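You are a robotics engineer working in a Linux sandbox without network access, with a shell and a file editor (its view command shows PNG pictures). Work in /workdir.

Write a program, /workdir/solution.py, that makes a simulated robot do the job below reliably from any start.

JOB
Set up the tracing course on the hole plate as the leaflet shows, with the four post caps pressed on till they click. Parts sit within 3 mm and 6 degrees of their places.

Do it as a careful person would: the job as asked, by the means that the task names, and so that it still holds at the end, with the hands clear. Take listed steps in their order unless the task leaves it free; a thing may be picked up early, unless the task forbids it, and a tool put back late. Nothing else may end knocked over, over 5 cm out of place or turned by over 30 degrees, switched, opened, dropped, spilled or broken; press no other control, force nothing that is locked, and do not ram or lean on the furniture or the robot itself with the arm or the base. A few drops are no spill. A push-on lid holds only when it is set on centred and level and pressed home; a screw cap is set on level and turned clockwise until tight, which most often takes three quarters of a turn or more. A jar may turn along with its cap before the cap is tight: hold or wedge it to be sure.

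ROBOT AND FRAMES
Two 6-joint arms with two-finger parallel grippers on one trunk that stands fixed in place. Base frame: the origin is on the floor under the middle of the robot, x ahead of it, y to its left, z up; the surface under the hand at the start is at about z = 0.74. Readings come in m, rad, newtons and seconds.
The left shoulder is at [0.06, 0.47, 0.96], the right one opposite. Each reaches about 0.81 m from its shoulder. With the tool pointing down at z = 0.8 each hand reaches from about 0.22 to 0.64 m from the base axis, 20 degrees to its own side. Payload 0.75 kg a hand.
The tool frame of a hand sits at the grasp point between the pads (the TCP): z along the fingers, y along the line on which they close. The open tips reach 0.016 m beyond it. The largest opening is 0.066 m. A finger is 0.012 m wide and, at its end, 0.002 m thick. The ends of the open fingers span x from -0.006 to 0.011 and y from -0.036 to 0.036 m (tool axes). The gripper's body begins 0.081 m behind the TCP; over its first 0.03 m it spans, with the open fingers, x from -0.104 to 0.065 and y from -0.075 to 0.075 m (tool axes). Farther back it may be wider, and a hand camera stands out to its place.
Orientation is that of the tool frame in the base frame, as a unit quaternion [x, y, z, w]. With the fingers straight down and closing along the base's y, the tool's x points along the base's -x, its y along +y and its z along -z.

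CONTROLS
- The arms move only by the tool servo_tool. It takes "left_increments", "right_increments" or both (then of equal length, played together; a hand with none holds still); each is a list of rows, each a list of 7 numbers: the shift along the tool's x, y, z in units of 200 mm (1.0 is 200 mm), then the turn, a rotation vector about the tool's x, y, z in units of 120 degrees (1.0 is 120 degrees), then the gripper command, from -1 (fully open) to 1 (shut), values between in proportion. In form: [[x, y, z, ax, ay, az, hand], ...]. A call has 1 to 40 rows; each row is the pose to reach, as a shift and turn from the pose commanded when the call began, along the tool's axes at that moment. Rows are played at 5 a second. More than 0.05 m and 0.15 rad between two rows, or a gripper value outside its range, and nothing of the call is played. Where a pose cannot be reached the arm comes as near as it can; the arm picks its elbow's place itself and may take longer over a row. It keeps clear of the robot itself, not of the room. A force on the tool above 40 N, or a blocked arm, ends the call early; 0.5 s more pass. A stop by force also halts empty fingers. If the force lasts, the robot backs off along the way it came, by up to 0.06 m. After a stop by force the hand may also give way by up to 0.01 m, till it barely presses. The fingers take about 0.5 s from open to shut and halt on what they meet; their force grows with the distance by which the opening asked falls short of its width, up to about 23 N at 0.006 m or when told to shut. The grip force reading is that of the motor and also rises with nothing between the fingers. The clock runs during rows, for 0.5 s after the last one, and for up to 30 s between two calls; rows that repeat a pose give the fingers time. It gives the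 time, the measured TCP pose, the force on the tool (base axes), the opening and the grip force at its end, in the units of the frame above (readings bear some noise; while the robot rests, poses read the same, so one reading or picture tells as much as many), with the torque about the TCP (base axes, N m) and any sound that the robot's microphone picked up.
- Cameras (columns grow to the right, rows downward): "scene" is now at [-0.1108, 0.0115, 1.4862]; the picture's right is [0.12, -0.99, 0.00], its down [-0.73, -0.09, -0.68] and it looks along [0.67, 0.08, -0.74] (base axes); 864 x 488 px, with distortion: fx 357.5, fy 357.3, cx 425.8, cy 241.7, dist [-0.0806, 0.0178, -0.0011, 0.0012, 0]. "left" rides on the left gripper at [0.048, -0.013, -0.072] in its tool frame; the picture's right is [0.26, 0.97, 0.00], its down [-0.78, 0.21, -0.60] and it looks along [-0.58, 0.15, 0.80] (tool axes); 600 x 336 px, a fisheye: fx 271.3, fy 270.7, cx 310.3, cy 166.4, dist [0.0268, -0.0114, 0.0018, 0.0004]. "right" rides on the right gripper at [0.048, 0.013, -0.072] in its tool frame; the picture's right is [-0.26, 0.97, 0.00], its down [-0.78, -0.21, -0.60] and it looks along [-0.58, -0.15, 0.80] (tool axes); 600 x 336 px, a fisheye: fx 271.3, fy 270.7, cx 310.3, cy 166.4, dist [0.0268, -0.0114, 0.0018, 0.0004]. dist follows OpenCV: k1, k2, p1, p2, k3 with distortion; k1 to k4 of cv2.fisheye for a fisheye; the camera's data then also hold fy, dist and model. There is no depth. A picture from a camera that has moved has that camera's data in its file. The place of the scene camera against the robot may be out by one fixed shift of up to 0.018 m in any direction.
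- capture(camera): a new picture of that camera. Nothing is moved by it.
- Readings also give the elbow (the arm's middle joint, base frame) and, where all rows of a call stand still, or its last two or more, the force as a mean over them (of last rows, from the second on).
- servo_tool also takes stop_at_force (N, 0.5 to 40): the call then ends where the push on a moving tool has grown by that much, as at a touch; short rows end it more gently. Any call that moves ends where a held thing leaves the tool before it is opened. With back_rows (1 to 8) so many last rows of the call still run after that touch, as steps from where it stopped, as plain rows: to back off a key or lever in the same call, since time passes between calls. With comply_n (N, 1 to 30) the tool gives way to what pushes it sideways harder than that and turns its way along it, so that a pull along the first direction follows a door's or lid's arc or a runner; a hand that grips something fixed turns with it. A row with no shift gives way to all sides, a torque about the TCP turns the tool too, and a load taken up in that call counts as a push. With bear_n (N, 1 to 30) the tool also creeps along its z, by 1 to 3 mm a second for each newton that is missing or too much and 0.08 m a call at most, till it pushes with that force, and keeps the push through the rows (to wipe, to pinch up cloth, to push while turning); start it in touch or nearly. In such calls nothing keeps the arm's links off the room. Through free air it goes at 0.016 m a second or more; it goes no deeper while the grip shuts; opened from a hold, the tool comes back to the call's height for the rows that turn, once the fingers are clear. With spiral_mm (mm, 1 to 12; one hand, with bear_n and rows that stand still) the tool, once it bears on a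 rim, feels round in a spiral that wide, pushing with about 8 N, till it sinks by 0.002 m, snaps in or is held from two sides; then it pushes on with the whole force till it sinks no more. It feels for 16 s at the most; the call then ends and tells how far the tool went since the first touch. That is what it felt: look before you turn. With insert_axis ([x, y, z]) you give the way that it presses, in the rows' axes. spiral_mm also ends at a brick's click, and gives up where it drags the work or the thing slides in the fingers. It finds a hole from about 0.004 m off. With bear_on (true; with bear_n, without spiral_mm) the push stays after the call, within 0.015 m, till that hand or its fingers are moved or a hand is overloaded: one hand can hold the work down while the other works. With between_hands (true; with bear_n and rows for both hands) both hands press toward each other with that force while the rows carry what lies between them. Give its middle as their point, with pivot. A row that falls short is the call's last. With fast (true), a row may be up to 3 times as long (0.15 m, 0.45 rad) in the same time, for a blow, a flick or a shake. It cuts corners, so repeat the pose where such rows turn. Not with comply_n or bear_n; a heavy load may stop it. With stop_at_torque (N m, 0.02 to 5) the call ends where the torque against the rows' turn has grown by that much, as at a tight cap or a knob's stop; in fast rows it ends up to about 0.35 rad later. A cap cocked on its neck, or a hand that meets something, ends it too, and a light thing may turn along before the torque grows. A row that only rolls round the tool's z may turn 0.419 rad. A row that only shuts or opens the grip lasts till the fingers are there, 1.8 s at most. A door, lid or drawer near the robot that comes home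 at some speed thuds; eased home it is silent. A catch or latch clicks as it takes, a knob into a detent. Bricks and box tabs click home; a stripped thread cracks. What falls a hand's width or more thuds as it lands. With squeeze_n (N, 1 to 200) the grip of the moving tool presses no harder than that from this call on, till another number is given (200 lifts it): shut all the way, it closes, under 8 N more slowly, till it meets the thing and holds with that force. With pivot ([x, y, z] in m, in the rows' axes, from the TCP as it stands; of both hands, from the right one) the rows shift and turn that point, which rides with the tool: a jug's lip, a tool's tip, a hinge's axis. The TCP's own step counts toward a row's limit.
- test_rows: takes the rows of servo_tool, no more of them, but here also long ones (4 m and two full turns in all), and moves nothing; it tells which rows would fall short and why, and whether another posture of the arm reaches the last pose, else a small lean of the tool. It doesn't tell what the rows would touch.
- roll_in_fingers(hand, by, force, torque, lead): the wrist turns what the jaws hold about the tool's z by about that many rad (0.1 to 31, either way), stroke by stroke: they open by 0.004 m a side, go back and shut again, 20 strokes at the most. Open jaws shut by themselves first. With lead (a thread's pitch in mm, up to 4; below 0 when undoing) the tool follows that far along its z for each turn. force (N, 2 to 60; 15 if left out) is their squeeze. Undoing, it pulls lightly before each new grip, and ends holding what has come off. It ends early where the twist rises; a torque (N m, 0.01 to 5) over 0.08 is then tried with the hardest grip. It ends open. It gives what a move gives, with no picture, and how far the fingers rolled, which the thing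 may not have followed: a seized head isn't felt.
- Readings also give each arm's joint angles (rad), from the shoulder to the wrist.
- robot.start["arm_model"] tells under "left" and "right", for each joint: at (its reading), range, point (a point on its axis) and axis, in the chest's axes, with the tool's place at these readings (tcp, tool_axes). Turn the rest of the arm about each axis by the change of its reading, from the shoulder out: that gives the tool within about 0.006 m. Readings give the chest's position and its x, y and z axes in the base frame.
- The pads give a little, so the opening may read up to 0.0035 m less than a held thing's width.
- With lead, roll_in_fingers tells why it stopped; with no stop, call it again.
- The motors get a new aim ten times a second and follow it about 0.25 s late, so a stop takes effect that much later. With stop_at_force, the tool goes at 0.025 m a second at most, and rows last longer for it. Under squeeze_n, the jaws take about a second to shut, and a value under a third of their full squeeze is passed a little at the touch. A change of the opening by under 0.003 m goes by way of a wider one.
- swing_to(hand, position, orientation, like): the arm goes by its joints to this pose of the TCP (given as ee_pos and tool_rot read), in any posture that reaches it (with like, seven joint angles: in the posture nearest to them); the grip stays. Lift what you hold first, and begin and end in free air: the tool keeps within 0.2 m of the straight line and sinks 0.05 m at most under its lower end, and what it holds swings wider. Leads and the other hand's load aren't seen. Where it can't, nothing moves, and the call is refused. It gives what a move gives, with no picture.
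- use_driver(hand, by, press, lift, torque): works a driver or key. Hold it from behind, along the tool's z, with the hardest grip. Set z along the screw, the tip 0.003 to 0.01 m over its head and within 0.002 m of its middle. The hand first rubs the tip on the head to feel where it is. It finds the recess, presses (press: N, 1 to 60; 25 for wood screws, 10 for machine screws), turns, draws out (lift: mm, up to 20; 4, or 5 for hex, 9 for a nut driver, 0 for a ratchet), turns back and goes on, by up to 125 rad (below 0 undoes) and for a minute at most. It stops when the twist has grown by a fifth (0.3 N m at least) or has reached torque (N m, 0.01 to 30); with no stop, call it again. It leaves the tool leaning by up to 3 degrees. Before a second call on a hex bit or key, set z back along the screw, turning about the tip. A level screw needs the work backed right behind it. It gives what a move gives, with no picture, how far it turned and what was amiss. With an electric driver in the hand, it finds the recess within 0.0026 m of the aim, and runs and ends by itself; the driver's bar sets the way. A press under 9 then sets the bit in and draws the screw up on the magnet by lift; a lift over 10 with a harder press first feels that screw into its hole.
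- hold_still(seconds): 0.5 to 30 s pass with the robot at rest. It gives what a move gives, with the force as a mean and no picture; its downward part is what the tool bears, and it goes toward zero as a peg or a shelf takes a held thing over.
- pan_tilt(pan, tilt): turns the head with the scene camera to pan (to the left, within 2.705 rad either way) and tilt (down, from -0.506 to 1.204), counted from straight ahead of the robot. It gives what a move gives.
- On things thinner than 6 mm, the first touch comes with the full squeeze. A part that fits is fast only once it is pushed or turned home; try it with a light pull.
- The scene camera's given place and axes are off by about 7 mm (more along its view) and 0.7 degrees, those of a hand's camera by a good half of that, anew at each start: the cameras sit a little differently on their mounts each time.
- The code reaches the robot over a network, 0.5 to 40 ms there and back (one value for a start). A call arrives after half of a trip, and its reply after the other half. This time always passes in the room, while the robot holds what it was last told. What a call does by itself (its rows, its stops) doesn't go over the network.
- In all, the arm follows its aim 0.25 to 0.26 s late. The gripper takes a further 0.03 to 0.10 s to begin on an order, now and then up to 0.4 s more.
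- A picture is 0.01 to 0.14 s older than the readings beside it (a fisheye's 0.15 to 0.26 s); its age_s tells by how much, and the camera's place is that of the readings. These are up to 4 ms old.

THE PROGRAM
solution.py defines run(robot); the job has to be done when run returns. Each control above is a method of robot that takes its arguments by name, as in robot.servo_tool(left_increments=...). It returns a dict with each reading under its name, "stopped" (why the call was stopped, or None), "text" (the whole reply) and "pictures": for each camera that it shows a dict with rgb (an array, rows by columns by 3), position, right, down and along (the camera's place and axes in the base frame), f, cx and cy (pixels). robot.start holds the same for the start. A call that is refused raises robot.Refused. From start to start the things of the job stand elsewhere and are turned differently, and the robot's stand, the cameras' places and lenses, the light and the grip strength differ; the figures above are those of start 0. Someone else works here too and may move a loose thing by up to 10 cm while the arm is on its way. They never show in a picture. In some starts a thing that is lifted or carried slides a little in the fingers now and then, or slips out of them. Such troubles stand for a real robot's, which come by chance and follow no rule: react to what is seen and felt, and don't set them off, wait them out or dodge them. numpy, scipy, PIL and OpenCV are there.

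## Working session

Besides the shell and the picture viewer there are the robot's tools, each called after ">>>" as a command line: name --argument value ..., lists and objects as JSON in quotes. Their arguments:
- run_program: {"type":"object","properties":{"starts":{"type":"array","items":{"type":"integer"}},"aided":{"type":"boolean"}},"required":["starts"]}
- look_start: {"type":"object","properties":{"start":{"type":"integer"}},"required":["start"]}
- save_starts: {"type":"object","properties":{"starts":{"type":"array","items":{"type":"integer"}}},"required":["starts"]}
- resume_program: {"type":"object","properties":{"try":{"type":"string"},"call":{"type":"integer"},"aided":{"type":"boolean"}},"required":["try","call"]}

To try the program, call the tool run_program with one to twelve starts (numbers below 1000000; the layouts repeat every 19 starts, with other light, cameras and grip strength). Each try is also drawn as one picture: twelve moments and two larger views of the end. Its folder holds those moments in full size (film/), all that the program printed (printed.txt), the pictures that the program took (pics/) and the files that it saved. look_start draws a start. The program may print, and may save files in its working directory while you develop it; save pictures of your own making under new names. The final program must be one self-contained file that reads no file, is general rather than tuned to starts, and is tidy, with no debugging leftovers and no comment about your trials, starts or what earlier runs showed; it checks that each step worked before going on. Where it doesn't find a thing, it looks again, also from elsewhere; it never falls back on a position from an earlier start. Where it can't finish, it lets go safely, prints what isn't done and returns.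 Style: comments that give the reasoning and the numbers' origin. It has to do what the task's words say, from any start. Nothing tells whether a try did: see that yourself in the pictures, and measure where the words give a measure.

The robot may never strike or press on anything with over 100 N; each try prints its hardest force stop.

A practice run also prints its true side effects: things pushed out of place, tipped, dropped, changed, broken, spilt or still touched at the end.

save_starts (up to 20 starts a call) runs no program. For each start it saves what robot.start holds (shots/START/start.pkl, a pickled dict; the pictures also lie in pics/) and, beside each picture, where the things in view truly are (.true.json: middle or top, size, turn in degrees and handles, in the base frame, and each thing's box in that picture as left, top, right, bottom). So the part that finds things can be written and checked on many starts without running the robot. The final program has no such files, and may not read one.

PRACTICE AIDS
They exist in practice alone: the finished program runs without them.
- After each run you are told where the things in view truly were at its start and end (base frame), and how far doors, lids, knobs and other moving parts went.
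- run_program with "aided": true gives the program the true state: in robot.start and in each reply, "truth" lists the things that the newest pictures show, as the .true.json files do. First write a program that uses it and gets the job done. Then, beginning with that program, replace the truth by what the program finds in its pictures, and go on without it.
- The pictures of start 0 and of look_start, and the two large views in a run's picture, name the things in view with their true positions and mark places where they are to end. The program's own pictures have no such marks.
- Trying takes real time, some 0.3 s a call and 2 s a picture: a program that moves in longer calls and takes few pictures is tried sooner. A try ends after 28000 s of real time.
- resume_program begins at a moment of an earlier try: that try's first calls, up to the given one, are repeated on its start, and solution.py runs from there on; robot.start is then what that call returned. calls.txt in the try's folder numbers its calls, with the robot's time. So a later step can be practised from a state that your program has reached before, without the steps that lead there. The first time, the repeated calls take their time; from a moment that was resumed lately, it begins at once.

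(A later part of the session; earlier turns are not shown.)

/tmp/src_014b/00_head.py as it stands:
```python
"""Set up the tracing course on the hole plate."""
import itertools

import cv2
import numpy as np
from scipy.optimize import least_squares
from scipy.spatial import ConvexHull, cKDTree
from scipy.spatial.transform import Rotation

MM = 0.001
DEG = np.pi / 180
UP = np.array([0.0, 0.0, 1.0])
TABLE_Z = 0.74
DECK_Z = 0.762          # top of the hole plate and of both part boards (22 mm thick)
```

View /tmp/g.png

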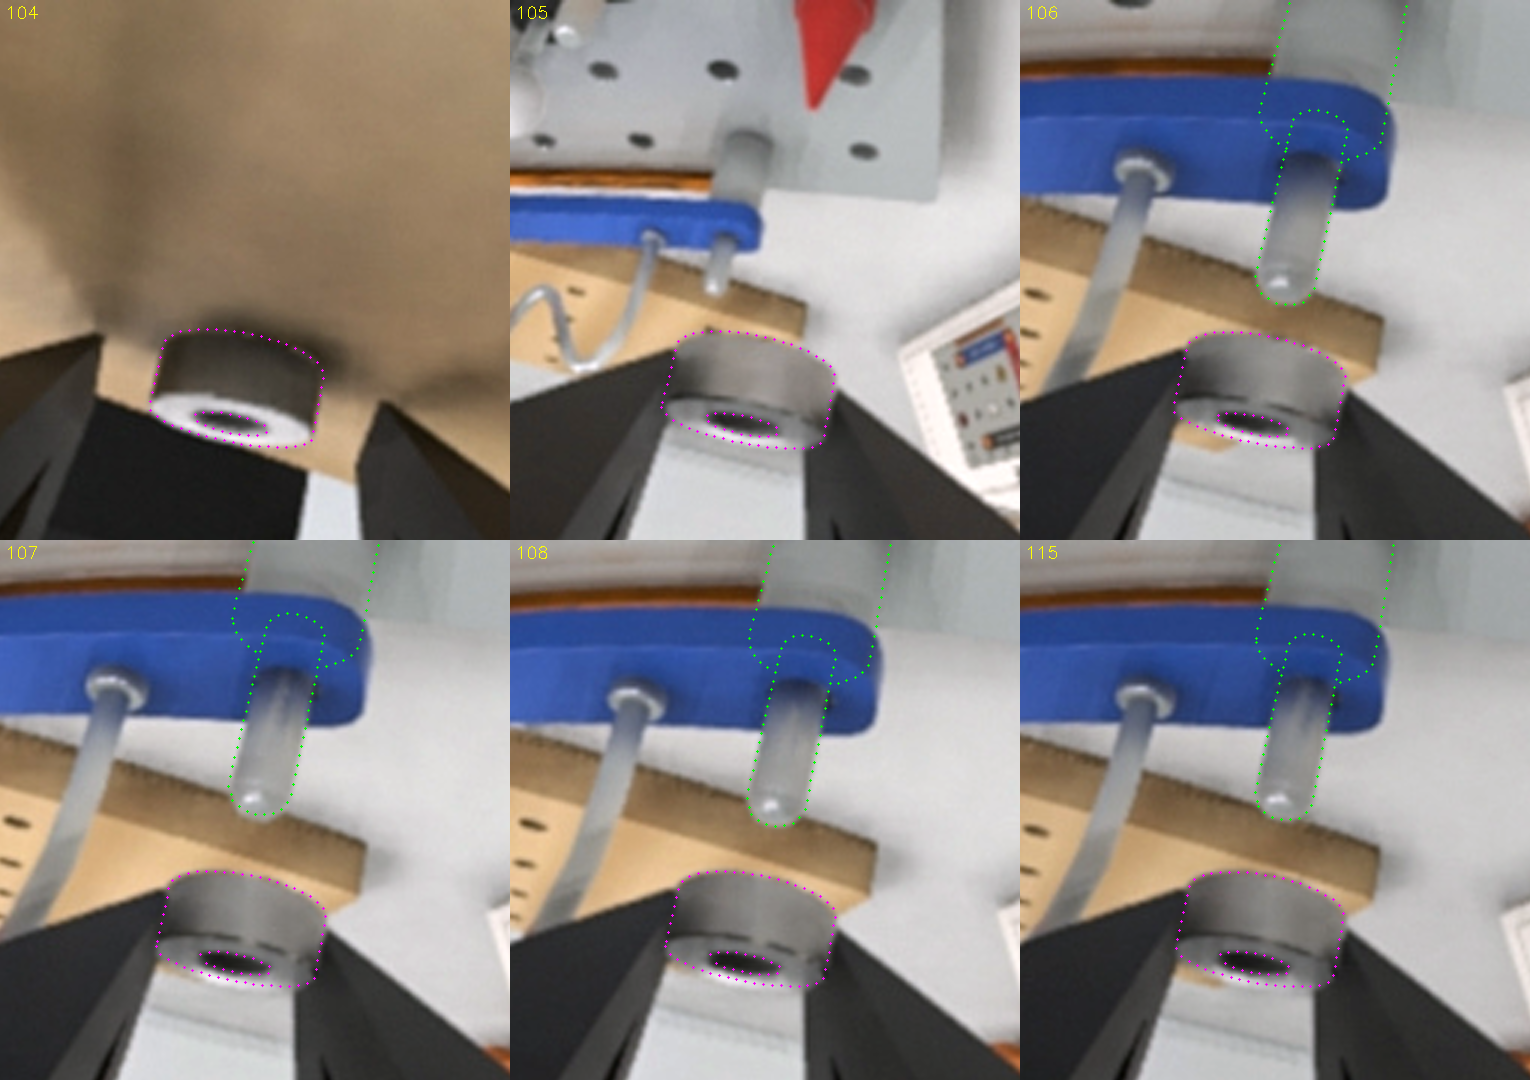

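```bash
cd /workdir/dev; wc -l src/*.py; cat src/00_head.py src/10_geom.py src/20_view.py
```

```text
    18 src/00_head.py
   125 src/10_geom.py
   115 src/20_view.py
   175 src/30_plate.py
   126 src/35_shapes.py
   282 src/40_arm.py
    33 src/45_calib.py
   103 src/52_parts.py
    75 src/55_fit.py
   123 src/60_bench.py
   178 src/65_plan.py
   173 src/70_search.py
   436 src/80_work.py
    84 src/90_run.py
  2046 total
"""Set up the tracing course on the hole plate."""
import itertools
import re

import cv2
import numpy as np
from scipy.ndimage import gaussian_filter
from scipy.optimize import least_squares
from scipy.spatial import ConvexHull, cKDTree
from scipy.spatial.transform import Rotation

MM = 0.001
DEG = np.pi / 180
UP = np.array([0.0, 0.0, 1.0])
TABLE_Z = 0.74
DECK_Z = 0.762          # top of the hole plate and of both part boards (22 mm thick)


# ---------------------------------------------------------------- geometry

def unit(v):
    v = np.asarray(v, float)
    return v / (np.linalg.norm(v, axis=-1, keepdims=True) + 1e-12)


def rot_y(a):
    c, s = np.cos(a), np.sin(a)
    return np.array([[c, 0, s], [0, 1, 0], [-s, 0, c]])


def rot_z(a):
    c, s = np.cos(a), np.sin(a)
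    return np.array([[c, -s, 0], [s, c, 0], [0, 0, 1]])


def rot_vec(v):
    return cv2.Rodrigues(np.asarray(v, float))[0]


def vec_of(rot):
    return Rotation.from_matrix(rot).as_rotvec()


def wrap(a):
    return (a + np.pi) % (2 * np.pi) - np.pi


def heading(v):
    return np.arctan2(v[1], v[0])


class Pose:
    """A frame: its origin p and its axes, the columns of R."""

    def __init__(self, p=(0, 0, 0), R=None):
        self.p = np.array(p, float)
        self.R = np.eye(3) if R is None else np.array(R, float)

    def __mul__(self, other):
        return Pose(self.p + self.R @ other.p, self.R @ other.R)

    def inv(self):
        return Pose(-self.R.T @ self.p, self.R.T)

    def to_world(self, points):
        return np.asarray(points, float) @ self.R.T + self.p

    def to_local(self, points):
        return (np.asarray(points, float) - self.p) @ self.R

    def shifted(self, by):
        return Pose(self.p + by, self.R)

    def nudged(self, x):
        """Shifted by x[:3] and turned about its own origin by x[3:], both in the parent's axes."""
        return Pose(self.p + x[:3], rot_vec(x[3:]) @ self.R)

    def towards(self, other, share):
        turn = rot_vec(share * vec_of(self.R.T @ other.R))
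        return Pose(self.p + share * (other.p - self.p), self.R @ turn)


def tool_axes(yaw, tilt):
    """Fingers down, their ends leaning by tilt towards the heading yaw; the camera trails."""
    return rot_z(yaw) @ rot_y(-tilt) @ np.diag([-1.0, 1.0, -1.0])


# ---------------------------------------------------------------- kinematics
# Link lengths: robot.start["arm_model"] with all joints turned back to zero. The arms are
# mirror images, so the waist and both rolls count the other way on the left.

SIDES = {'left': -1.0, 'right': 1.0}
UPPER_ARM = np.array([0.0595, 0.0, 0.3])
FOREARM = 0.3
HAND = 0.1998
JOINT_LOW = np.array([-3.054, -1.815, 0.035, -3.054, -1.832, -3.054])
JOINT_HIGH = np.array([3.054, 1.2217, 3.106, 3.054, 2.199, 3.054])


def shoulder(side):
    return np.array([0.06, -0.47 * SIDES[side], 0.96])


def joint_frames(side, q):
    """Elbow, wrist, the six joint axes and the tool's pose."""
    s = SIDES[side]
    waist = rot_z(s * q[0])
    upper = waist @ rot_y(q[1])
    fore = upper @ rot_y(q[2])
    rolled = fore @ rot_z(s * q[3])
    tool = rolled @ rot_y(q[4]) @ rot_z(s * q[5])
    elbow = shoulder(side) + upper @ UPPER_ARM
    wrist = elbow + FOREARM * fore[:, 2]
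    axes = np.array([s * UP, waist[:, 1], waist[:, 1], s * fore[:, 2], rolled[:, 1], s * tool[:, 2]])
    return elbow, wrist, axes, Pose(wrist + HAND * tool[:, 2], tool)


def forward(side, q):
    return joint_frames(side, q)[3]


def jacobian(side, q, point=None):
    """Shift of a point on the tool (the TCP by default) and turn of the tool, per joint."""
    elbow, wrist, axes, tool = joint_frames(side, q)
    pivots = np.array([shoulder(side), shoulder(side), elbow, wrist, wrist, wrist])
    return np.vstack([np.cross(axes, (tool.p if point is None else point) - pivots).T, axes.T])


def inverse(side, pose):
    """Joint angles with the elbow up and the wrist bent forward; None beyond the arm's length."""
    s = SIDES[side]
    wrist = pose.p - HAND * pose.R[:, 2] - shoulder(side)
    upper, crank = np.linalg.norm(UPPER_ARM), np.arctan2(UPPER_ARM[0], UPPER_ARM[2])
    cos_bend = (wrist @ wrist - upper ** 2 - FOREARM ** 2) / (2 * upper * FOREARM)
    if abs(cos_bend) > 1:
        return None
    bend = np.arccos(cos_bend)
    waist = heading(wrist)
    lift = (np.arctan2(np.hypot(wrist[0], wrist[1]), wrist[2]) - crank
            - np.arctan2(FOREARM * np.sin(bend), upper + FOREARM * np.cos(bend)))
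    w = (rot_z(waist) @ rot_y(lift + bend + crank)).T @ pose.R
    return np.array([s * waist, lift, bend + crank, s * np.arctan2(w[1, 2], w[0, 2]),
                     np.arccos(np.clip(w[2, 2], -1, 1)), s * np.arctan2(w[2, 1], -w[2, 0])])
# ---------------------------------------------------------------- pictures

# log(red / green) and log(blue / green) of each material under white light, then their tolerances.
COLOURS = {'red': (1.1, -0.08, 0.5, 0.25), 'green': (-0.85, -0.53, 0.5, 0.3), 'blue': (-0.48, 0.62, 0.3, 0.35),
           'orange': (0.52, -1.25, 0.18, 0.55), 'brass': (0.25, -0.95, 0.15, 0.48), 'wood': (0.18, -0.3, 0.11, 0.15),
           'steel': (0.03, -0.04, 0.11, 0.17), 'polished steel': (0.075, -0.12, 0.12, 0.2), 'black': (0, 0, 0.2, 0.25)}


def white_of(picture):
    """A camera's colour cast: the table, plate and walls that fill its picture are grey."""
    pixels = np.asarray(picture['rgb'], np.float32)[::3, ::3].reshape(-1, 3)
    top = pixels.max(axis=1)
    greys = pixels[(np.ptp(pixels, axis=1) < 0.25 * top) & (top > 80) & (top < 240)]
    return np.median(greys / greys[:, 1:2], axis=0) if len(greys) else np.ones(3, np.float32)


def given_camera(picture):
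    axes = np.stack([picture['right'], picture['down'], picture['along']], axis=1)
    return Pose(picture['position'], Rotation.from_matrix(axes).as_matrix())


class View:
    """A picture with its lens and our best knowledge of where it was taken from."""

    def __init__(self, picture, pose, white=1.0):
        self.rgb = np.asarray(picture['rgb'], np.float32) / white
        self.colours = {}
        self.pose = pose
        self.fisheye = picture['model'] == 'fisheye'
        self.dist = np.array(picture['dist'], float)
        self.focal = np.array([picture['f'], picture['fy']], float)
        self.centre = np.array([picture['cx'], picture['cy']], float)
        self.grey = self.rgb.mean(axis=2)
        smooth = cv2.GaussianBlur(self.rgb, (0, 0), 0.6)
        level = 32 * (cv2.GaussianBlur(self.grey, (0, 0), 5)[..., None] + 25)
        self.slope_x, self.slope_y = (cv2.Scharr(smooth, -1, *order) / level for order in ((1, 0), (0, 1)))
        self.free = np.ones(self.grey.shape, np.uint8)      # pixels that show the room
        if self.fisheye:
            # The lens's image circle ends about 300 px from the middle of the picture.
            rows, cols = np.indices(self.grey.shape)
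            self.free[np.hypot(cols - cols.mean(), rows - rows.mean()) > 288] = 0

    def project(self, points, pose=None):
        x, y, z = np.moveaxis((pose or self.pose).to_local(points), -1, 0)
        k = self.dist
        if self.fisheye:
            r = np.hypot(x, y) + 1e-12
            t = np.arctan2(r, z)
            t2 = np.minimum(t * t, 2.5)
            scale = t * (1 + t2 * (k[0] + t2 * (k[1] + t2 * (k[2] + t2 * k[3])))) / r
            a, b = x * scale, y * scale
        else:
            x, y = x / np.maximum(z, 1e-3), y / np.maximum(z, 1e-3)
            r2 = x * x + y * y
            scale = 1 + r2 * (k[0] + r2 * (k[1] + r2 * k[4]))
            a = x * scale + 2 * k[2] * x * y + k[3] * (r2 + 2 * x * x)
            b = y * scale + k[2] * (r2 + 2 * y * y) + 2 * k[3] * x * y
        return np.stack([a, b], axis=-1) * self.focal + self.centre

    def rays(self, pixels):
        pixels = np.asarray(pixels, float).reshape(-1, 1, 2)
        lens = np.array([[self.focal[0], 0, self.centre[0]], [0, self.focal[1], self.centre[1]], [0, 0, 1]])
        undistort = cv2.fisheye.undistortPoints if self.fisheye else cv2.undistortPoints
        flat = undistort(pixels, lens, self.dist).reshape(-1, 2)
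        return unit(np.c_[flat, np.ones(len(flat))]) @ self.pose.R.T

    def on_level(self, pixels, z):
        """Where the pixels' rays meet the level plane at height z."""
        rays = self.rays(pixels)
        return self.pose.p + rays * ((z - self.pose.p[2]) / np.minimum(rays[:, 2], -1e-3))[:, None]

    def shows(self, pixels):
        return sample(self.free, pixels, cv2.INTER_NEAREST) > 0

    def colour(self, name):
        """How much (0 to 1) each pixel looks like this material."""
        if name not in self.colours:
            red, green, blue = cv2.split(np.log(cv2.GaussianBlur(self.rgb, (0, 0), 0.6) + 8))
            u, v, u_range, v_range = COLOURS[name]
            like = 1 / (1 + (((red - green - u) / u_range) ** 2 + ((blue - green - v) / v_range) ** 2) ** 2)
            if name == 'black':     # black parts have a third of the table's brightness, steel in shadow 0.6
                like /= 1 + (self.grey / (0.52 * np.median(self.grey[self.free > 0]) + 1)) ** 8
            self.colours[name] = like.astype(np.float32)
        return self.colours[name]

    def patches(self, name):
        """Like colour, but steel counts only where it stands out from the greys around it."""
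        if 'steel' not in name:
            return self.colour(name)
        if 'odd' not in self.colours:
            around = cv2.medianBlur(np.uint8(np.clip(self.rgb, 0, 255)), 61)
            change = np.abs(np.log((cv2.GaussianBlur(self.rgb, (0, 0), 1) + 8) / (around + np.float32(8)))).max(axis=2)
            self.colours['odd'] = cv2.dilate(np.clip(change / 0.2, 0, 1), disc(1))
        return self.colours['odd'] * self.colour(name)


def sample(image, pixels, mode=cv2.INTER_LINEAR):
    """The image's values at pixels of any shape [..., 2]; zero outside it."""
    shape = pixels.shape[:-1]
    flat = np.clip(pixels.reshape(-1, 2), -1e4, 1e4).astype(np.float32)
    count = len(flat)
    flat = np.pad(flat, ((0, -count % 512 if count else 512), (0, 0))).reshape(-1, 512, 2)
    values = cv2.remap(image, flat, None, mode)
    return values.reshape(-1, *image.shape[2:])[:count].reshape(*shape, *image.shape[2:])


def level_grid(x_range, y_range, z, step):
    x, y = np.meshgrid(np.arange(*x_range, step), np.arange(*y_range, step), indexing='ij')
    return np.stack([x, y, np.full_like(x, z)], axis=-1)


def disc(radius):
    return cv2.getStructuringElement(cv2.MORPH_ELLIPSE, (2 * radius + 1, 2 * radius + 1))
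```

```bash
cd /workdir/dev; cat src/80_work.py
```

```text
# ---------------------------------------------------------------- looking round

def facing(side, point, tilt, turn=0.0):
    """Tool axes that lean by tilt away from the shoulder towards a point, turned by turn."""
    return tool_axes(heading(point - shoulder(side)) + turn, tilt)


def vantage(arm, point, distance):
    """A comfortable pose from which the hand's camera has a point in front of the fingers."""
    for tilt in (0, -0.15, 0.15, -0.3, 0.3, 0.45, 0.6, 0.75):
        axes = facing(arm.side, point, tilt)
        sight = axes @ unit([-0.28, -0.08 * SIDES[arm.side], 0.96])
        tool = Pose(point - distance * sight - axes @ arm.cal.mount.p, axes)
        tool = tool.shifted([max(past_trunk(tool) + 1 * MM, 0), 0, 0])
        if strain(arm.cal, tool) < 0.8:
            break
    return tool


class Lookout:
    """Gets to know the arms and the bench."""

    # Tilt, turn and distance of the views that calibrate an arm; between them all joints move.
    CALIBRATION_VIEWS = [(0.1, 0, 0.22), (0.0, -0.9, 0.14), (0.45, -0.6, 0.12), (0.5, 0, 0.25),
                         (0.45, 0.6, 0.12), (0.0, 0.9, 0.14), (-0.25, 0, 0.16), (0.25, 0, 0.1)]
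    # In front of the fingers a view covers 0.15 m by 0.5 m, so these show all that is in reach twice.
    SWEEP = {side: [(x, ys[0]) for x in (0.27, 0.39, 0.51, 0.62)] + [(x, ys[1]) for x in (0.59, 0.48, 0.37, 0.25)]
             for side, ys in (('right', (-0.43, -0.2)), ('left', (0.3, 0.05)))}

    def __init__(self, robot):
        self.robot = robot
        self.arms = {side: Arm(robot, side) for side in SIDES}
        self.bench = None
        self.doubts = []            # where a closer look did not bear out a find

    @property
    def height(self):
        return self.bench.safe_height() if self.bench else 0.87

    def use(self, side):
        """One arm works at a time, with the other one parked."""
        for other in self.arms.values():
            if other.side != side:
                other.park(self.height)
        return self.arms.get(side)

    def plate_from_afar(self):
        """The plate to within a few centimetres, by the head's camera."""
        self.use(None)
        for pan, tilt in ((-0.1, 0.9), (0.25, 0.75), (-0.4, 1.05)):
            self.robot.pan_tilt(pan=pan, tilt=tilt)
            picture = self.robot.capture(camera='scene')['pictures']['scene']
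            plate = find_plate(View(picture, given_camera(picture)))
            if plate is not None:
                return plate
        raise Mishap('the hole plate is not to be seen')

    def calibrate(self):
        """Both hands look at the plate's holes from all round; that gives their errors and its place."""
        plate, sightings, views = self.plate_from_afar(), [], []
        for side in SIDES:
            arm = self.use(side)
            for tilt, turn, distance in self.CALIBRATION_VIEWS:
                axes = facing(side, plate.p, tilt, turn)
                tool = Pose(plate.p - distance * axes @ arm.cal.mount.R[:, 2], axes)
                tool.p[2] = max(tool.p[2], 0.89)
                for _ in range(30):
                    if strain(arm.cal, tool) > 1:
                        tool.p += 0.01 * unit((shoulder(side) - tool.p) * [1, 1, 0])
                arm.travel(tool, self.height)
                view = arm.look()
                match = match_holes(view, plate, 0.03 if any(seen[0] == side for seen in sightings) else 0.08)
                if match is not None:
                    sightings.append((side, arm.q, plate.inv() * match[2]))
                    views.append(view)
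                    plate = calibrate(self.arms, plate, sightings)
            if sum(seen[0] == side for seen in sightings) < 4:
                raise Mishap(f'the {side} hand does not see the holes of the plate')
        for view, (_, _, camera) in zip(views, sightings):
            view.pose = plate * camera
        self.bench = Bench(right_way_round(views, plate))

    def sweep(self, shift):
        views = []
        for side in sorted(SIDES, key=lambda side: self.arms[side].parked):
            arm = self.use(side)
            for x, y in self.SWEEP[side]:
                arm.travel(vantage(arm, np.array([x, y, TABLE_Z]) + shift, 0.28), self.height)
                views.append(arm.look())
        return views

    def follow_plate(self, views):
        """Finds the plate in these views; if it is far from where it was, the head's camera helps."""
        bench = self.bench
        near = sorted(views, key=lambda view: np.linalg.norm(view.pose.p + [0.1, 0, 0] - bench.plate.p))[:4]
        for far in (False, True):
            guess = self.plate_from_afar() if far else bench.plate
            found = [plate for plate in (plate_in(view, guess, 0.05) for view in near) if plate is not None]
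            for plate in found:
                if sum(np.linalg.norm(plate.p - other.p) < 6 * MM for other in found) > max(1, len(found) / 2):
                    return bench.move_plate(right_way_round(near, plate) if far else plate)
        raise Mishap('the hole plate is not to be seen')

    def survey(self, shift=np.zeros(3)):
        """Looks the whole bench over: checks the loose parts known so far and seeks the others."""
        bench, views = self.bench, self.sweep(shift)
        self.follow_plate(views)
        survey = Survey(views, bench, self.doubts)
        bench.boards = survey.boards()
        bench.front = survey.front_edge()
        for part in list(bench.parts):
            if bench.on_plate(part.pose) and part.kind.pegged and bench.socket(part.kind, part.pose):
                if not survey.is_filled(part.pose.p):
                    bench.parts.remove(part)
            elif part.step is None:
                part.pose, score = refine(views, part.kind, part.pose)
                if score < FOUND:
                    bench.parts.remove(part)
        # The steel parts come last, when all that could be taken for them is accounted for.
        for kind in (ARCH, WAVE, ZIGZAG, START_CONE, FINISH_CONE, BALL, TEACH, CAP, RING, POST):
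            lacking = sum(step.kind is kind for step in COURSE) - sum(part.kind is kind for part in bench.parts)
            if lacking:
                bench.parts += survey.find(kind, bench.parts, lacking)
        bench.complete()
        return survey


# ---------------------------------------------------------------- handling a part

EMPTY = 0.8 * MM    # shut on nothing, the fingers read less than this
SEEN = 0.38         # likeness that confirms a part where it is expected: it scores 0.5 to 0.8, bare ground under 0.3


def spot(view, kind, pose, reach):
    """A part's pose in one close view, if it is within reach of pose; else None."""
    guesses, fits = [pose], []
    if kind.pegged and not is_upright(pose):        # from afar it looks much the same end for end
        middle = pose.to_world(kind.middle * UP)
        guesses.append(Pose(middle, rot_z(np.pi)) * Pose(-middle) * pose)
    for guess in guesses:
        shifts, scores = score_grid([view], kind, guess, reach, 1.2 * MM)
        guess = guess.shifted(shifts[np.argmax(scores - 0.05 * np.sum(shifts ** 2, axis=1) / reach ** 2)])
        spread = play(kind, guess) * ([0.5, 0.5, 0.4, 1, 1, 0.4] if kind.family == 'contour' else 0.6)
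        fits.append(fit_shape([view], shape_at(kind, guess), guess, spread)[0])
    scores = [score_at([view], kind, fit) for fit in fits]
    return fits[int(np.argmax(scores))] if max(scores) > SEEN else None


def spot_in_hand(view, tool, kind, grip, held):
    """The pose of the held part in the tool's frame. It may have slid along the pads or swung between them.

    A cap or a ring is too squat to show a swing, and a wire leaves a contour some play in all ways.
    """
    squat, best = kind.height < 0.02, (-np.inf, held)
    slides = level_grid((-7 * MM, 7.5 * MM), (-10 * MM, 10.5 * MM), 0, 1 * MM).reshape(-1, 3)[:, [0, 2, 1]]
    for swing in np.array([0] if squat else [0, 4, -4, 8, -8, 13, -13]) * DEG:
        swung = Pose(PAD, rot_y(swing)) * Pose(-PAD) * held
        scores = likeness(view, kind, tool * swung, slides @ tool.R.T)[0]
        scores -= 0.02 * np.linalg.norm(slides, axis=1) / (2 * MM) + 0.025 * np.sqrt(abs(swing) / (4 * DEG))
        if scores.max() > best[0]:
            best = (scores.max(), swung.shifted(slides[scores.argmax()]))
    spread = np.array([1.5 * MM, 1.5 * MM, 1.2 * MM, 1.2 * DEG, (1 if squat else 3) * DEG, 1.2 * DEG * (kind.family == 'contour')])
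    if grip.width < kind.width / 2:
        spread *= [1.5, 2, 1, 2, 1, 2]
    return tool.inv() * fit_shape([view], kind.shape, tool * best[1], spread, (6, 4, 3, 2, 1.5))[0]


def levelled(pose):
    return Pose(pose.p, rot_z(heading(pose.R[:, 0])))


class Carry:
    """One leg of a part's way: picking it up, carrying it and putting it down."""

    def __init__(self, lookout, part, leg, step=None):
        self.bench, self.height, self.doubts = lookout.bench, lookout.height, lookout.doubts
        self.part, self.kind, self.leg, self.grip, self.step = part, part.kind, leg, leg.grip, step
        self.arm = lookout.use(leg.side)
        self.arm.clicked, self.arm.yaw_slack = False, (0.4 if part.kind.family == 'contour' else 2) * DEG
        self.held = None            # the part's pose in the tool's frame
        self.aloft = False          # whether the part would fall if the fingers opened
        self.lens = None            # any view from this hand, to work out what others would show
        self.on_plate = self.bench.on_plate(leg.target)
        self.local = self.bench.plate.inv() * leg.target
        self.neighbours = self.bench.assembly(leg.target) if self.on_plate else None
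        self.sink = self.bench.socket(self.kind, leg.target)        # from the first touch to the seat

    def forget(self, why):
        """Takes the part off the map, so that it is sought anew."""
        self.doubts.append(self.part.middle)
        self.bench.parts.remove(self.part)
        raise Mishap(f'the {self.kind.name} {why}')

    def approach(self):
        """Puts the open fingers round the part; False if it has shifted enough to call for a new plan."""
        arm, leg, kind, grip = self.arm, self.leg, self.kind, self.grip.pose
        arm.travel(arm.backed_off(leg.source * grip, self.height), self.height, leg.openings[0])
        self.lens = arm.look()
        pose = spot(self.lens, kind, leg.source, 0.01)
        if pose is None:
            self.forget('is not where it was')
        self.part.pose = pose
        if np.linalg.norm(pose.p - leg.source.p) > 6 * MM:
            return False
        arm.travel(pose * grip, self.height)
        for _ in range(4):
            arm.settle(pose * grip, PAD, 1.1 * MM)
            pose = spot(arm.look(), kind, pose, 4 * MM)
            if pose is None:
                break
            self.part.pose = pose
            off = np.abs((pose * grip).to_local(arm.tool.to_world(PAD)) - PAD)
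            if np.all(off < [2.2 * MM, 1.6 * MM, 2.5 * MM]):
                return True
        raise Mishap(f'the {kind.name} is not between the fingers')

    def take(self):
        """Closes the fingers; that centres the part between the pads and squares it to them."""
        arm, grip = self.arm, self.grip
        held = arm.tool.inv() * self.part.pose
        axes = rot_y(heading((held.R @ grip.pose.R)[[2, 0], 2])) @ grip.pose.R.T
        self.held = Pose(held.to_world(grip.pad) * [1, 0, 1] - axes @ grip.pad, axes)
        arm.set_opening(0)
        if not self.is_firm():
            self.forget('was not there for the fingers to take')

    def is_firm(self):
        """The pads give, so the opening reads up to 3.5 mm less than the part's width."""
        return max(self.grip.width - 5 * MM, EMPTY) < self.arm.gap < self.grip.width + 2 * MM

    def aim(self, seat, above=0.0):
        return seat.shifted(above * UP) * self.held.inv()

    def look(self):
        """Sees how the part sits in the hand; returns the view, with the part masked out."""
        arm = self.arm
        view = arm.look()
        if not self.is_firm():
            raise Mishap(f'the {self.kind.name} has slipped from the grip')
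        self.held = spot_in_hand(view, arm.tool, self.kind, self.grip, self.held)
        arm.load = self.held.to_world(self.kind.skin)
        swing = np.linalg.norm(vec_of(self.held.R @ self.grip.pose.R))
        if swing > 15 * DEG or score_at([view], self.kind, arm.tool * self.held) < SEEN - 0.13:
            raise Mishap(f'the {self.kind.name} does not sit in the fingers as it should')
        view.free[cv2.dilate(paint(view, self.kind.shape.pieces, arm.tool * self.held), disc(2)) > 0] = 0
        return view

    def by_neighbours(self, view, seat):
        """The seat as the parts already in place round it show it; None if they do not.

        A right fit finds over 0.4 of their outline, a wrong one under 0.3.
        """
        if self.neighbours is not None:
            spread = np.array([1.2 * MM, 1.2 * MM, 0.8 * MM, 0.2 * DEG, 0.2 * DEG, 0.3 * DEG])
            seat, found = fit_shape([view], self.neighbours, seat, spread, (5, 3, 2, 1.5))
            if found > 0.38:
                return seat
        return None

    def seat_in(self, view):
        """The seat by a close view, in which the plate's holes and parts show up the arm's last errors."""
        if not self.on_plate:
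            return self.leg.target
        plate, holes = plate_close_up(view, self.bench.plate)
        seat = plate * self.local
        return levelled(seat.towards(self.by_neighbours(view, seat) or seat, 1 / (1 + len(holes) ** 2 / 5)))

    def overviews(self, tool, part=None):
        """Safe poses near a tool pose; first those that show most holes of the plate, and the part if given."""
        arm, bench, lens = self.arm, self.bench, self.lens
        hand = paint(lens, fingers(arm.gap), lens.pose * arm.cal.mount.inv())
        if self.held is not None:
            hand |= paint(lens, self.kind.shape.pieces, lens.pose * arm.cal.mount.inv() * self.held)
        clear = np.uint8(cv2.dilate(hand, disc(10)) == 0)
        clear[:10] = 0
        holes = bench.plate.to_world(HOLE_POINTS)
        others = [other for other in bench.parts if bench.on_plate(other.pose) and other is not self.part]
        level = rot_z(heading(tool.R[:, 1]))
        ranked = []
        for across, back, rise in itertools.product((0, -0.04, 0.04), (0, -0.03, 0.03, 0.06), (0, 0.04)):
            pose = arm.backed_off(tool, bench.safe_height() + rise).shifted(level @ [across, back, 0])
            camera = within_reach(arm.side, pose) * arm.cal.mount
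            seen = sample(clear, lens.project(holes, camera), cv2.INTER_NEAREST) > 0
            for other in others:
                seen &= ~other.kind.shape.hides(other.pose.to_local(holes), other.pose.to_local(camera.p))
            merit = min(seen.sum(), 7) - 25 * np.linalg.norm([across, back, rise])
            if part is not None:
                skin = part.pose.to_world(part.kind.skin)
                merit += 12 * sample(clear, lens.project(skin, camera), cv2.INTER_NEAREST).mean()
            ranked.append((merit, pose))
        return [pose for _, pose in sorted(ranked, key=lambda entry: -entry[0])]

    def check_plate(self):
        """Makes sure from a safe height that the plate is still there, and follows small shifts of it."""
        bench, seat = self.bench, self.leg.target
        for tool in self.overviews(self.aim(seat))[:3]:
            self.arm.travel(tool, self.height)
            view = self.look()
            plate = plate_in(view, bench.plate, 0.025)
            if plate is None and self.by_neighbours(view, seat):
                return
            if plate is not None and np.linalg.norm((plate * self.local).p - seat.p) < 0.02:
                return bench.move_plate(plate)
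        raise Mishap('the hole plate is not where it was')

    def bring(self):
        """Lifts the part and carries it to just above its seat; returns that seat."""
        arm, seat = self.arm, self.leg.target
        self.aloft, arm.load = True, self.held.to_world(self.kind.skin)
        arm.line(arm.tool.shifted(0.024 * UP), 0.008)
        if self.on_plate:
            self.check_plate()
            seat = self.bench.plate * self.local
        arm.travel(self.aim(seat), self.height)
        arm.settle(self.aim(seat, self.sink + 0.012), self.held.p, 2.5 * MM)
        return self.seat_in(self.look())

    def thread(self, seat, sink, looking):
        """Gets a peg into its hole or a part onto its stems; returns the seat as it was felt.

        The plate slides under a few newtons, so the part is never dragged over it: it is let down
        gently, and if it does not sink in it is lifted and tried at the likeliest place that is left.
        The chamfers catch a miss of about 1.5 mm, and the seat is known about that well.
        """
        arm, is_bar = self.arm, self.kind.family == 'contour'
        ends = np.outer([-1, 1] if is_bar else [0], [HOLE_SPAN, 0, 0])
        span = np.arange(-15, 16) * 0.3 * MM
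        # The errors that the seat may have: along x, along y, and a twist that moves a bar's ends apart in y.
        x, y, twist = np.meshgrid(span, span, span if is_bar else [0], indexing='ij')
        chance = np.exp(-((x ** 2 + y ** 2) / (1.2 * MM) ** 2 + (twist / (0.8 * MM)) ** 2) / 2)
        for _ in range(10):
            best = np.unravel_index(gaussian_filter(chance, 3).argmax(), chance.shape)
            trial = seat * Pose([x[best], y[best], 0], rot_z(twist[best] / HOLE_SPAN))
            arm.settle(self.aim(trial, sink + 4 * MM), self.held.p, 1.3 * MM)
            arm.lower(self.aim(trial, sink - 6 * MM), self.held.p, 4, 5 * MM)
            if is_bar:          # with one end on a stem's tip it swings in the fingers
                self.look()
            pose = seat.inv() * arm.tool * self.held
            if arm.clicked or pose.to_world(ends)[:, 2].max() < sink - 3 * MM:
                return seat * levelled(Pose(pose.p * [1, 1, 0], pose.R))
            for end, got in zip(ends[:, 0], pose.to_world(ends)):
                miss = np.hypot(x + end - got[0], y + twist * end / HOLE_SPAN - got[1])
                catches = 0.05 + 0.85 * np.exp(-(miss / (1.5 * MM)) ** 4)
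                chance *= catches if got[2] < sink - 3 * MM else 1 - catches
            arm.line(self.aim(trial, sink + 0.012), 6 * MM)
            view = self.look()
            seat = self.seat_in(view) if looking else seat
        raise Mishap(f'the {self.kind.name} does not go in')

    def press(self, seat):
        """Lowers the part till it rests on its seat. A cap is pressed on till it is heard to click."""
        if self.kind is CAP and self.step:
            self.arm.lower(self.aim(seat, -8 * MM), self.held.p, 20, 4 * MM)
            if self.arm.clicked:
                self.part.pose, self.part.step = self.bench.place(self.step), self.step
        else:
            self.arm.lower(self.aim(seat, -2.5 * MM), self.held.p, 4, 6 * MM)

    def let_go(self, opening):
        arm = self.arm
        if arm.opening == 0:
            arm.relax()
            arm.set_opening(opening)
        arm.load, self.held = arm.load[:0], None
        arm.line(arm.tool.shifted(0.03 * UP), 0.01)

    def inspect(self, tool):
        """Looks at the part that was put down from this pose of the tool; True if it is on its seat."""
        arm, kind, bench = self.arm, self.kind, self.bench
        arm.travel(self.overviews(tool, self.part)[0], bench.safe_height())
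        view = arm.look()
        if self.on_plate:
            bench.move_plate(plate_in(view, bench.plate, 0.015) or bench.plate)
        seat = self.seat_in(view)
        if not self.sink:
            pose = spot(view, kind, seat, 8 * MM)
            self.part.pose = pose or seat
            return pose is not None
        # In a hole or on stems it can only be too high, or lean a little.
        heights = np.arange(-2, self.sink / MM + 4) * MM
        pose = seat.shifted(heights[np.argmax(likeness(view, kind, seat, np.outer(heights, UP))[0] - 4 * np.abs(heights))] * UP)
        spread = np.array([0.5 * MM, 0.5 * MM, 2 * MM, 0.7 * DEG, 0.7 * DEG, 0])
        pose = fit_shape([view], shape_at(kind, pose), pose, spread, (3, 2, 1.5))[0]
        self.part.pose = (bench.plate * self.local) * (seat.inv() * pose)
        return score_at([view], kind, pose) > SEEN - 0.1 and np.linalg.norm(pose.p - seat.p) < 2.5 * MM

    def run(self):
        if not self.approach():
            return
        self.take()
        part, seat = self.part, self.leg.target
        off = part.pose.p - seat.p
        if self.step and is_upright(part.pose) and np.hypot(*off[:2]) < 3 * MM and off[2] < self.sink / 2:
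            # It is in already and only has to be pressed home; a pull on a cap would draw out its post.
            seat = levelled(part.pose.shifted(-off[2] * UP))
        else:
            seat = self.bring()
            if self.sink:
                seat = self.thread(seat, self.sink, True)
            else:
                self.arm.settle(self.aim(seat, 5 * MM), self.held.p, 1.5 * MM)
        self.aloft, part.pose = False, seat
        self.press(seat)
        tool = self.arm.tool
        self.let_go(self.leg.openings[1])
        seated = self.inspect(tool)
        if self.step and (part.step if self.kind is CAP else seated):
            part.pose, part.step = self.bench.place(self.step), self.step
        elif self.step or not seated:
            raise Mishap(f'the {self.kind.name} is not home')

    def put_back(self):
        """Sets the part down by touch where it came from; one that has slipped may hang much lower."""
        arm, home = self.arm, self.part.pose
        sink, slack = self.bench.socket(self.kind, home), 0 if self.is_firm() else 0.065
        arm.travel(self.aim(home), self.height + slack)
        if sink and not slack:
            arm.settle(self.aim(home, sink + 0.011), self.held.p, 3 * MM)
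            home = self.thread(home, sink, False)
        else:
            arm.settle(self.aim(home, slack + 0.015), self.held.p, 3 * MM)
        arm.lower(self.aim(home, -2.5 * MM), self.held.p, 3, 6 * MM)

    def give_up(self):
        """After a mishap: what is still held is put back, and the hand is lifted clear."""
        arm = self.arm
        try:
            if self.aloft:
                arm.set_opening(0)
                if arm.gap > EMPTY:
                    self.put_back()
        finally:
            self.let_go(max(*self.leg.openings, self.kind.width + 9 * MM))
            arm.line(arm.raised(arm.tool, self.height), 0.015)
```

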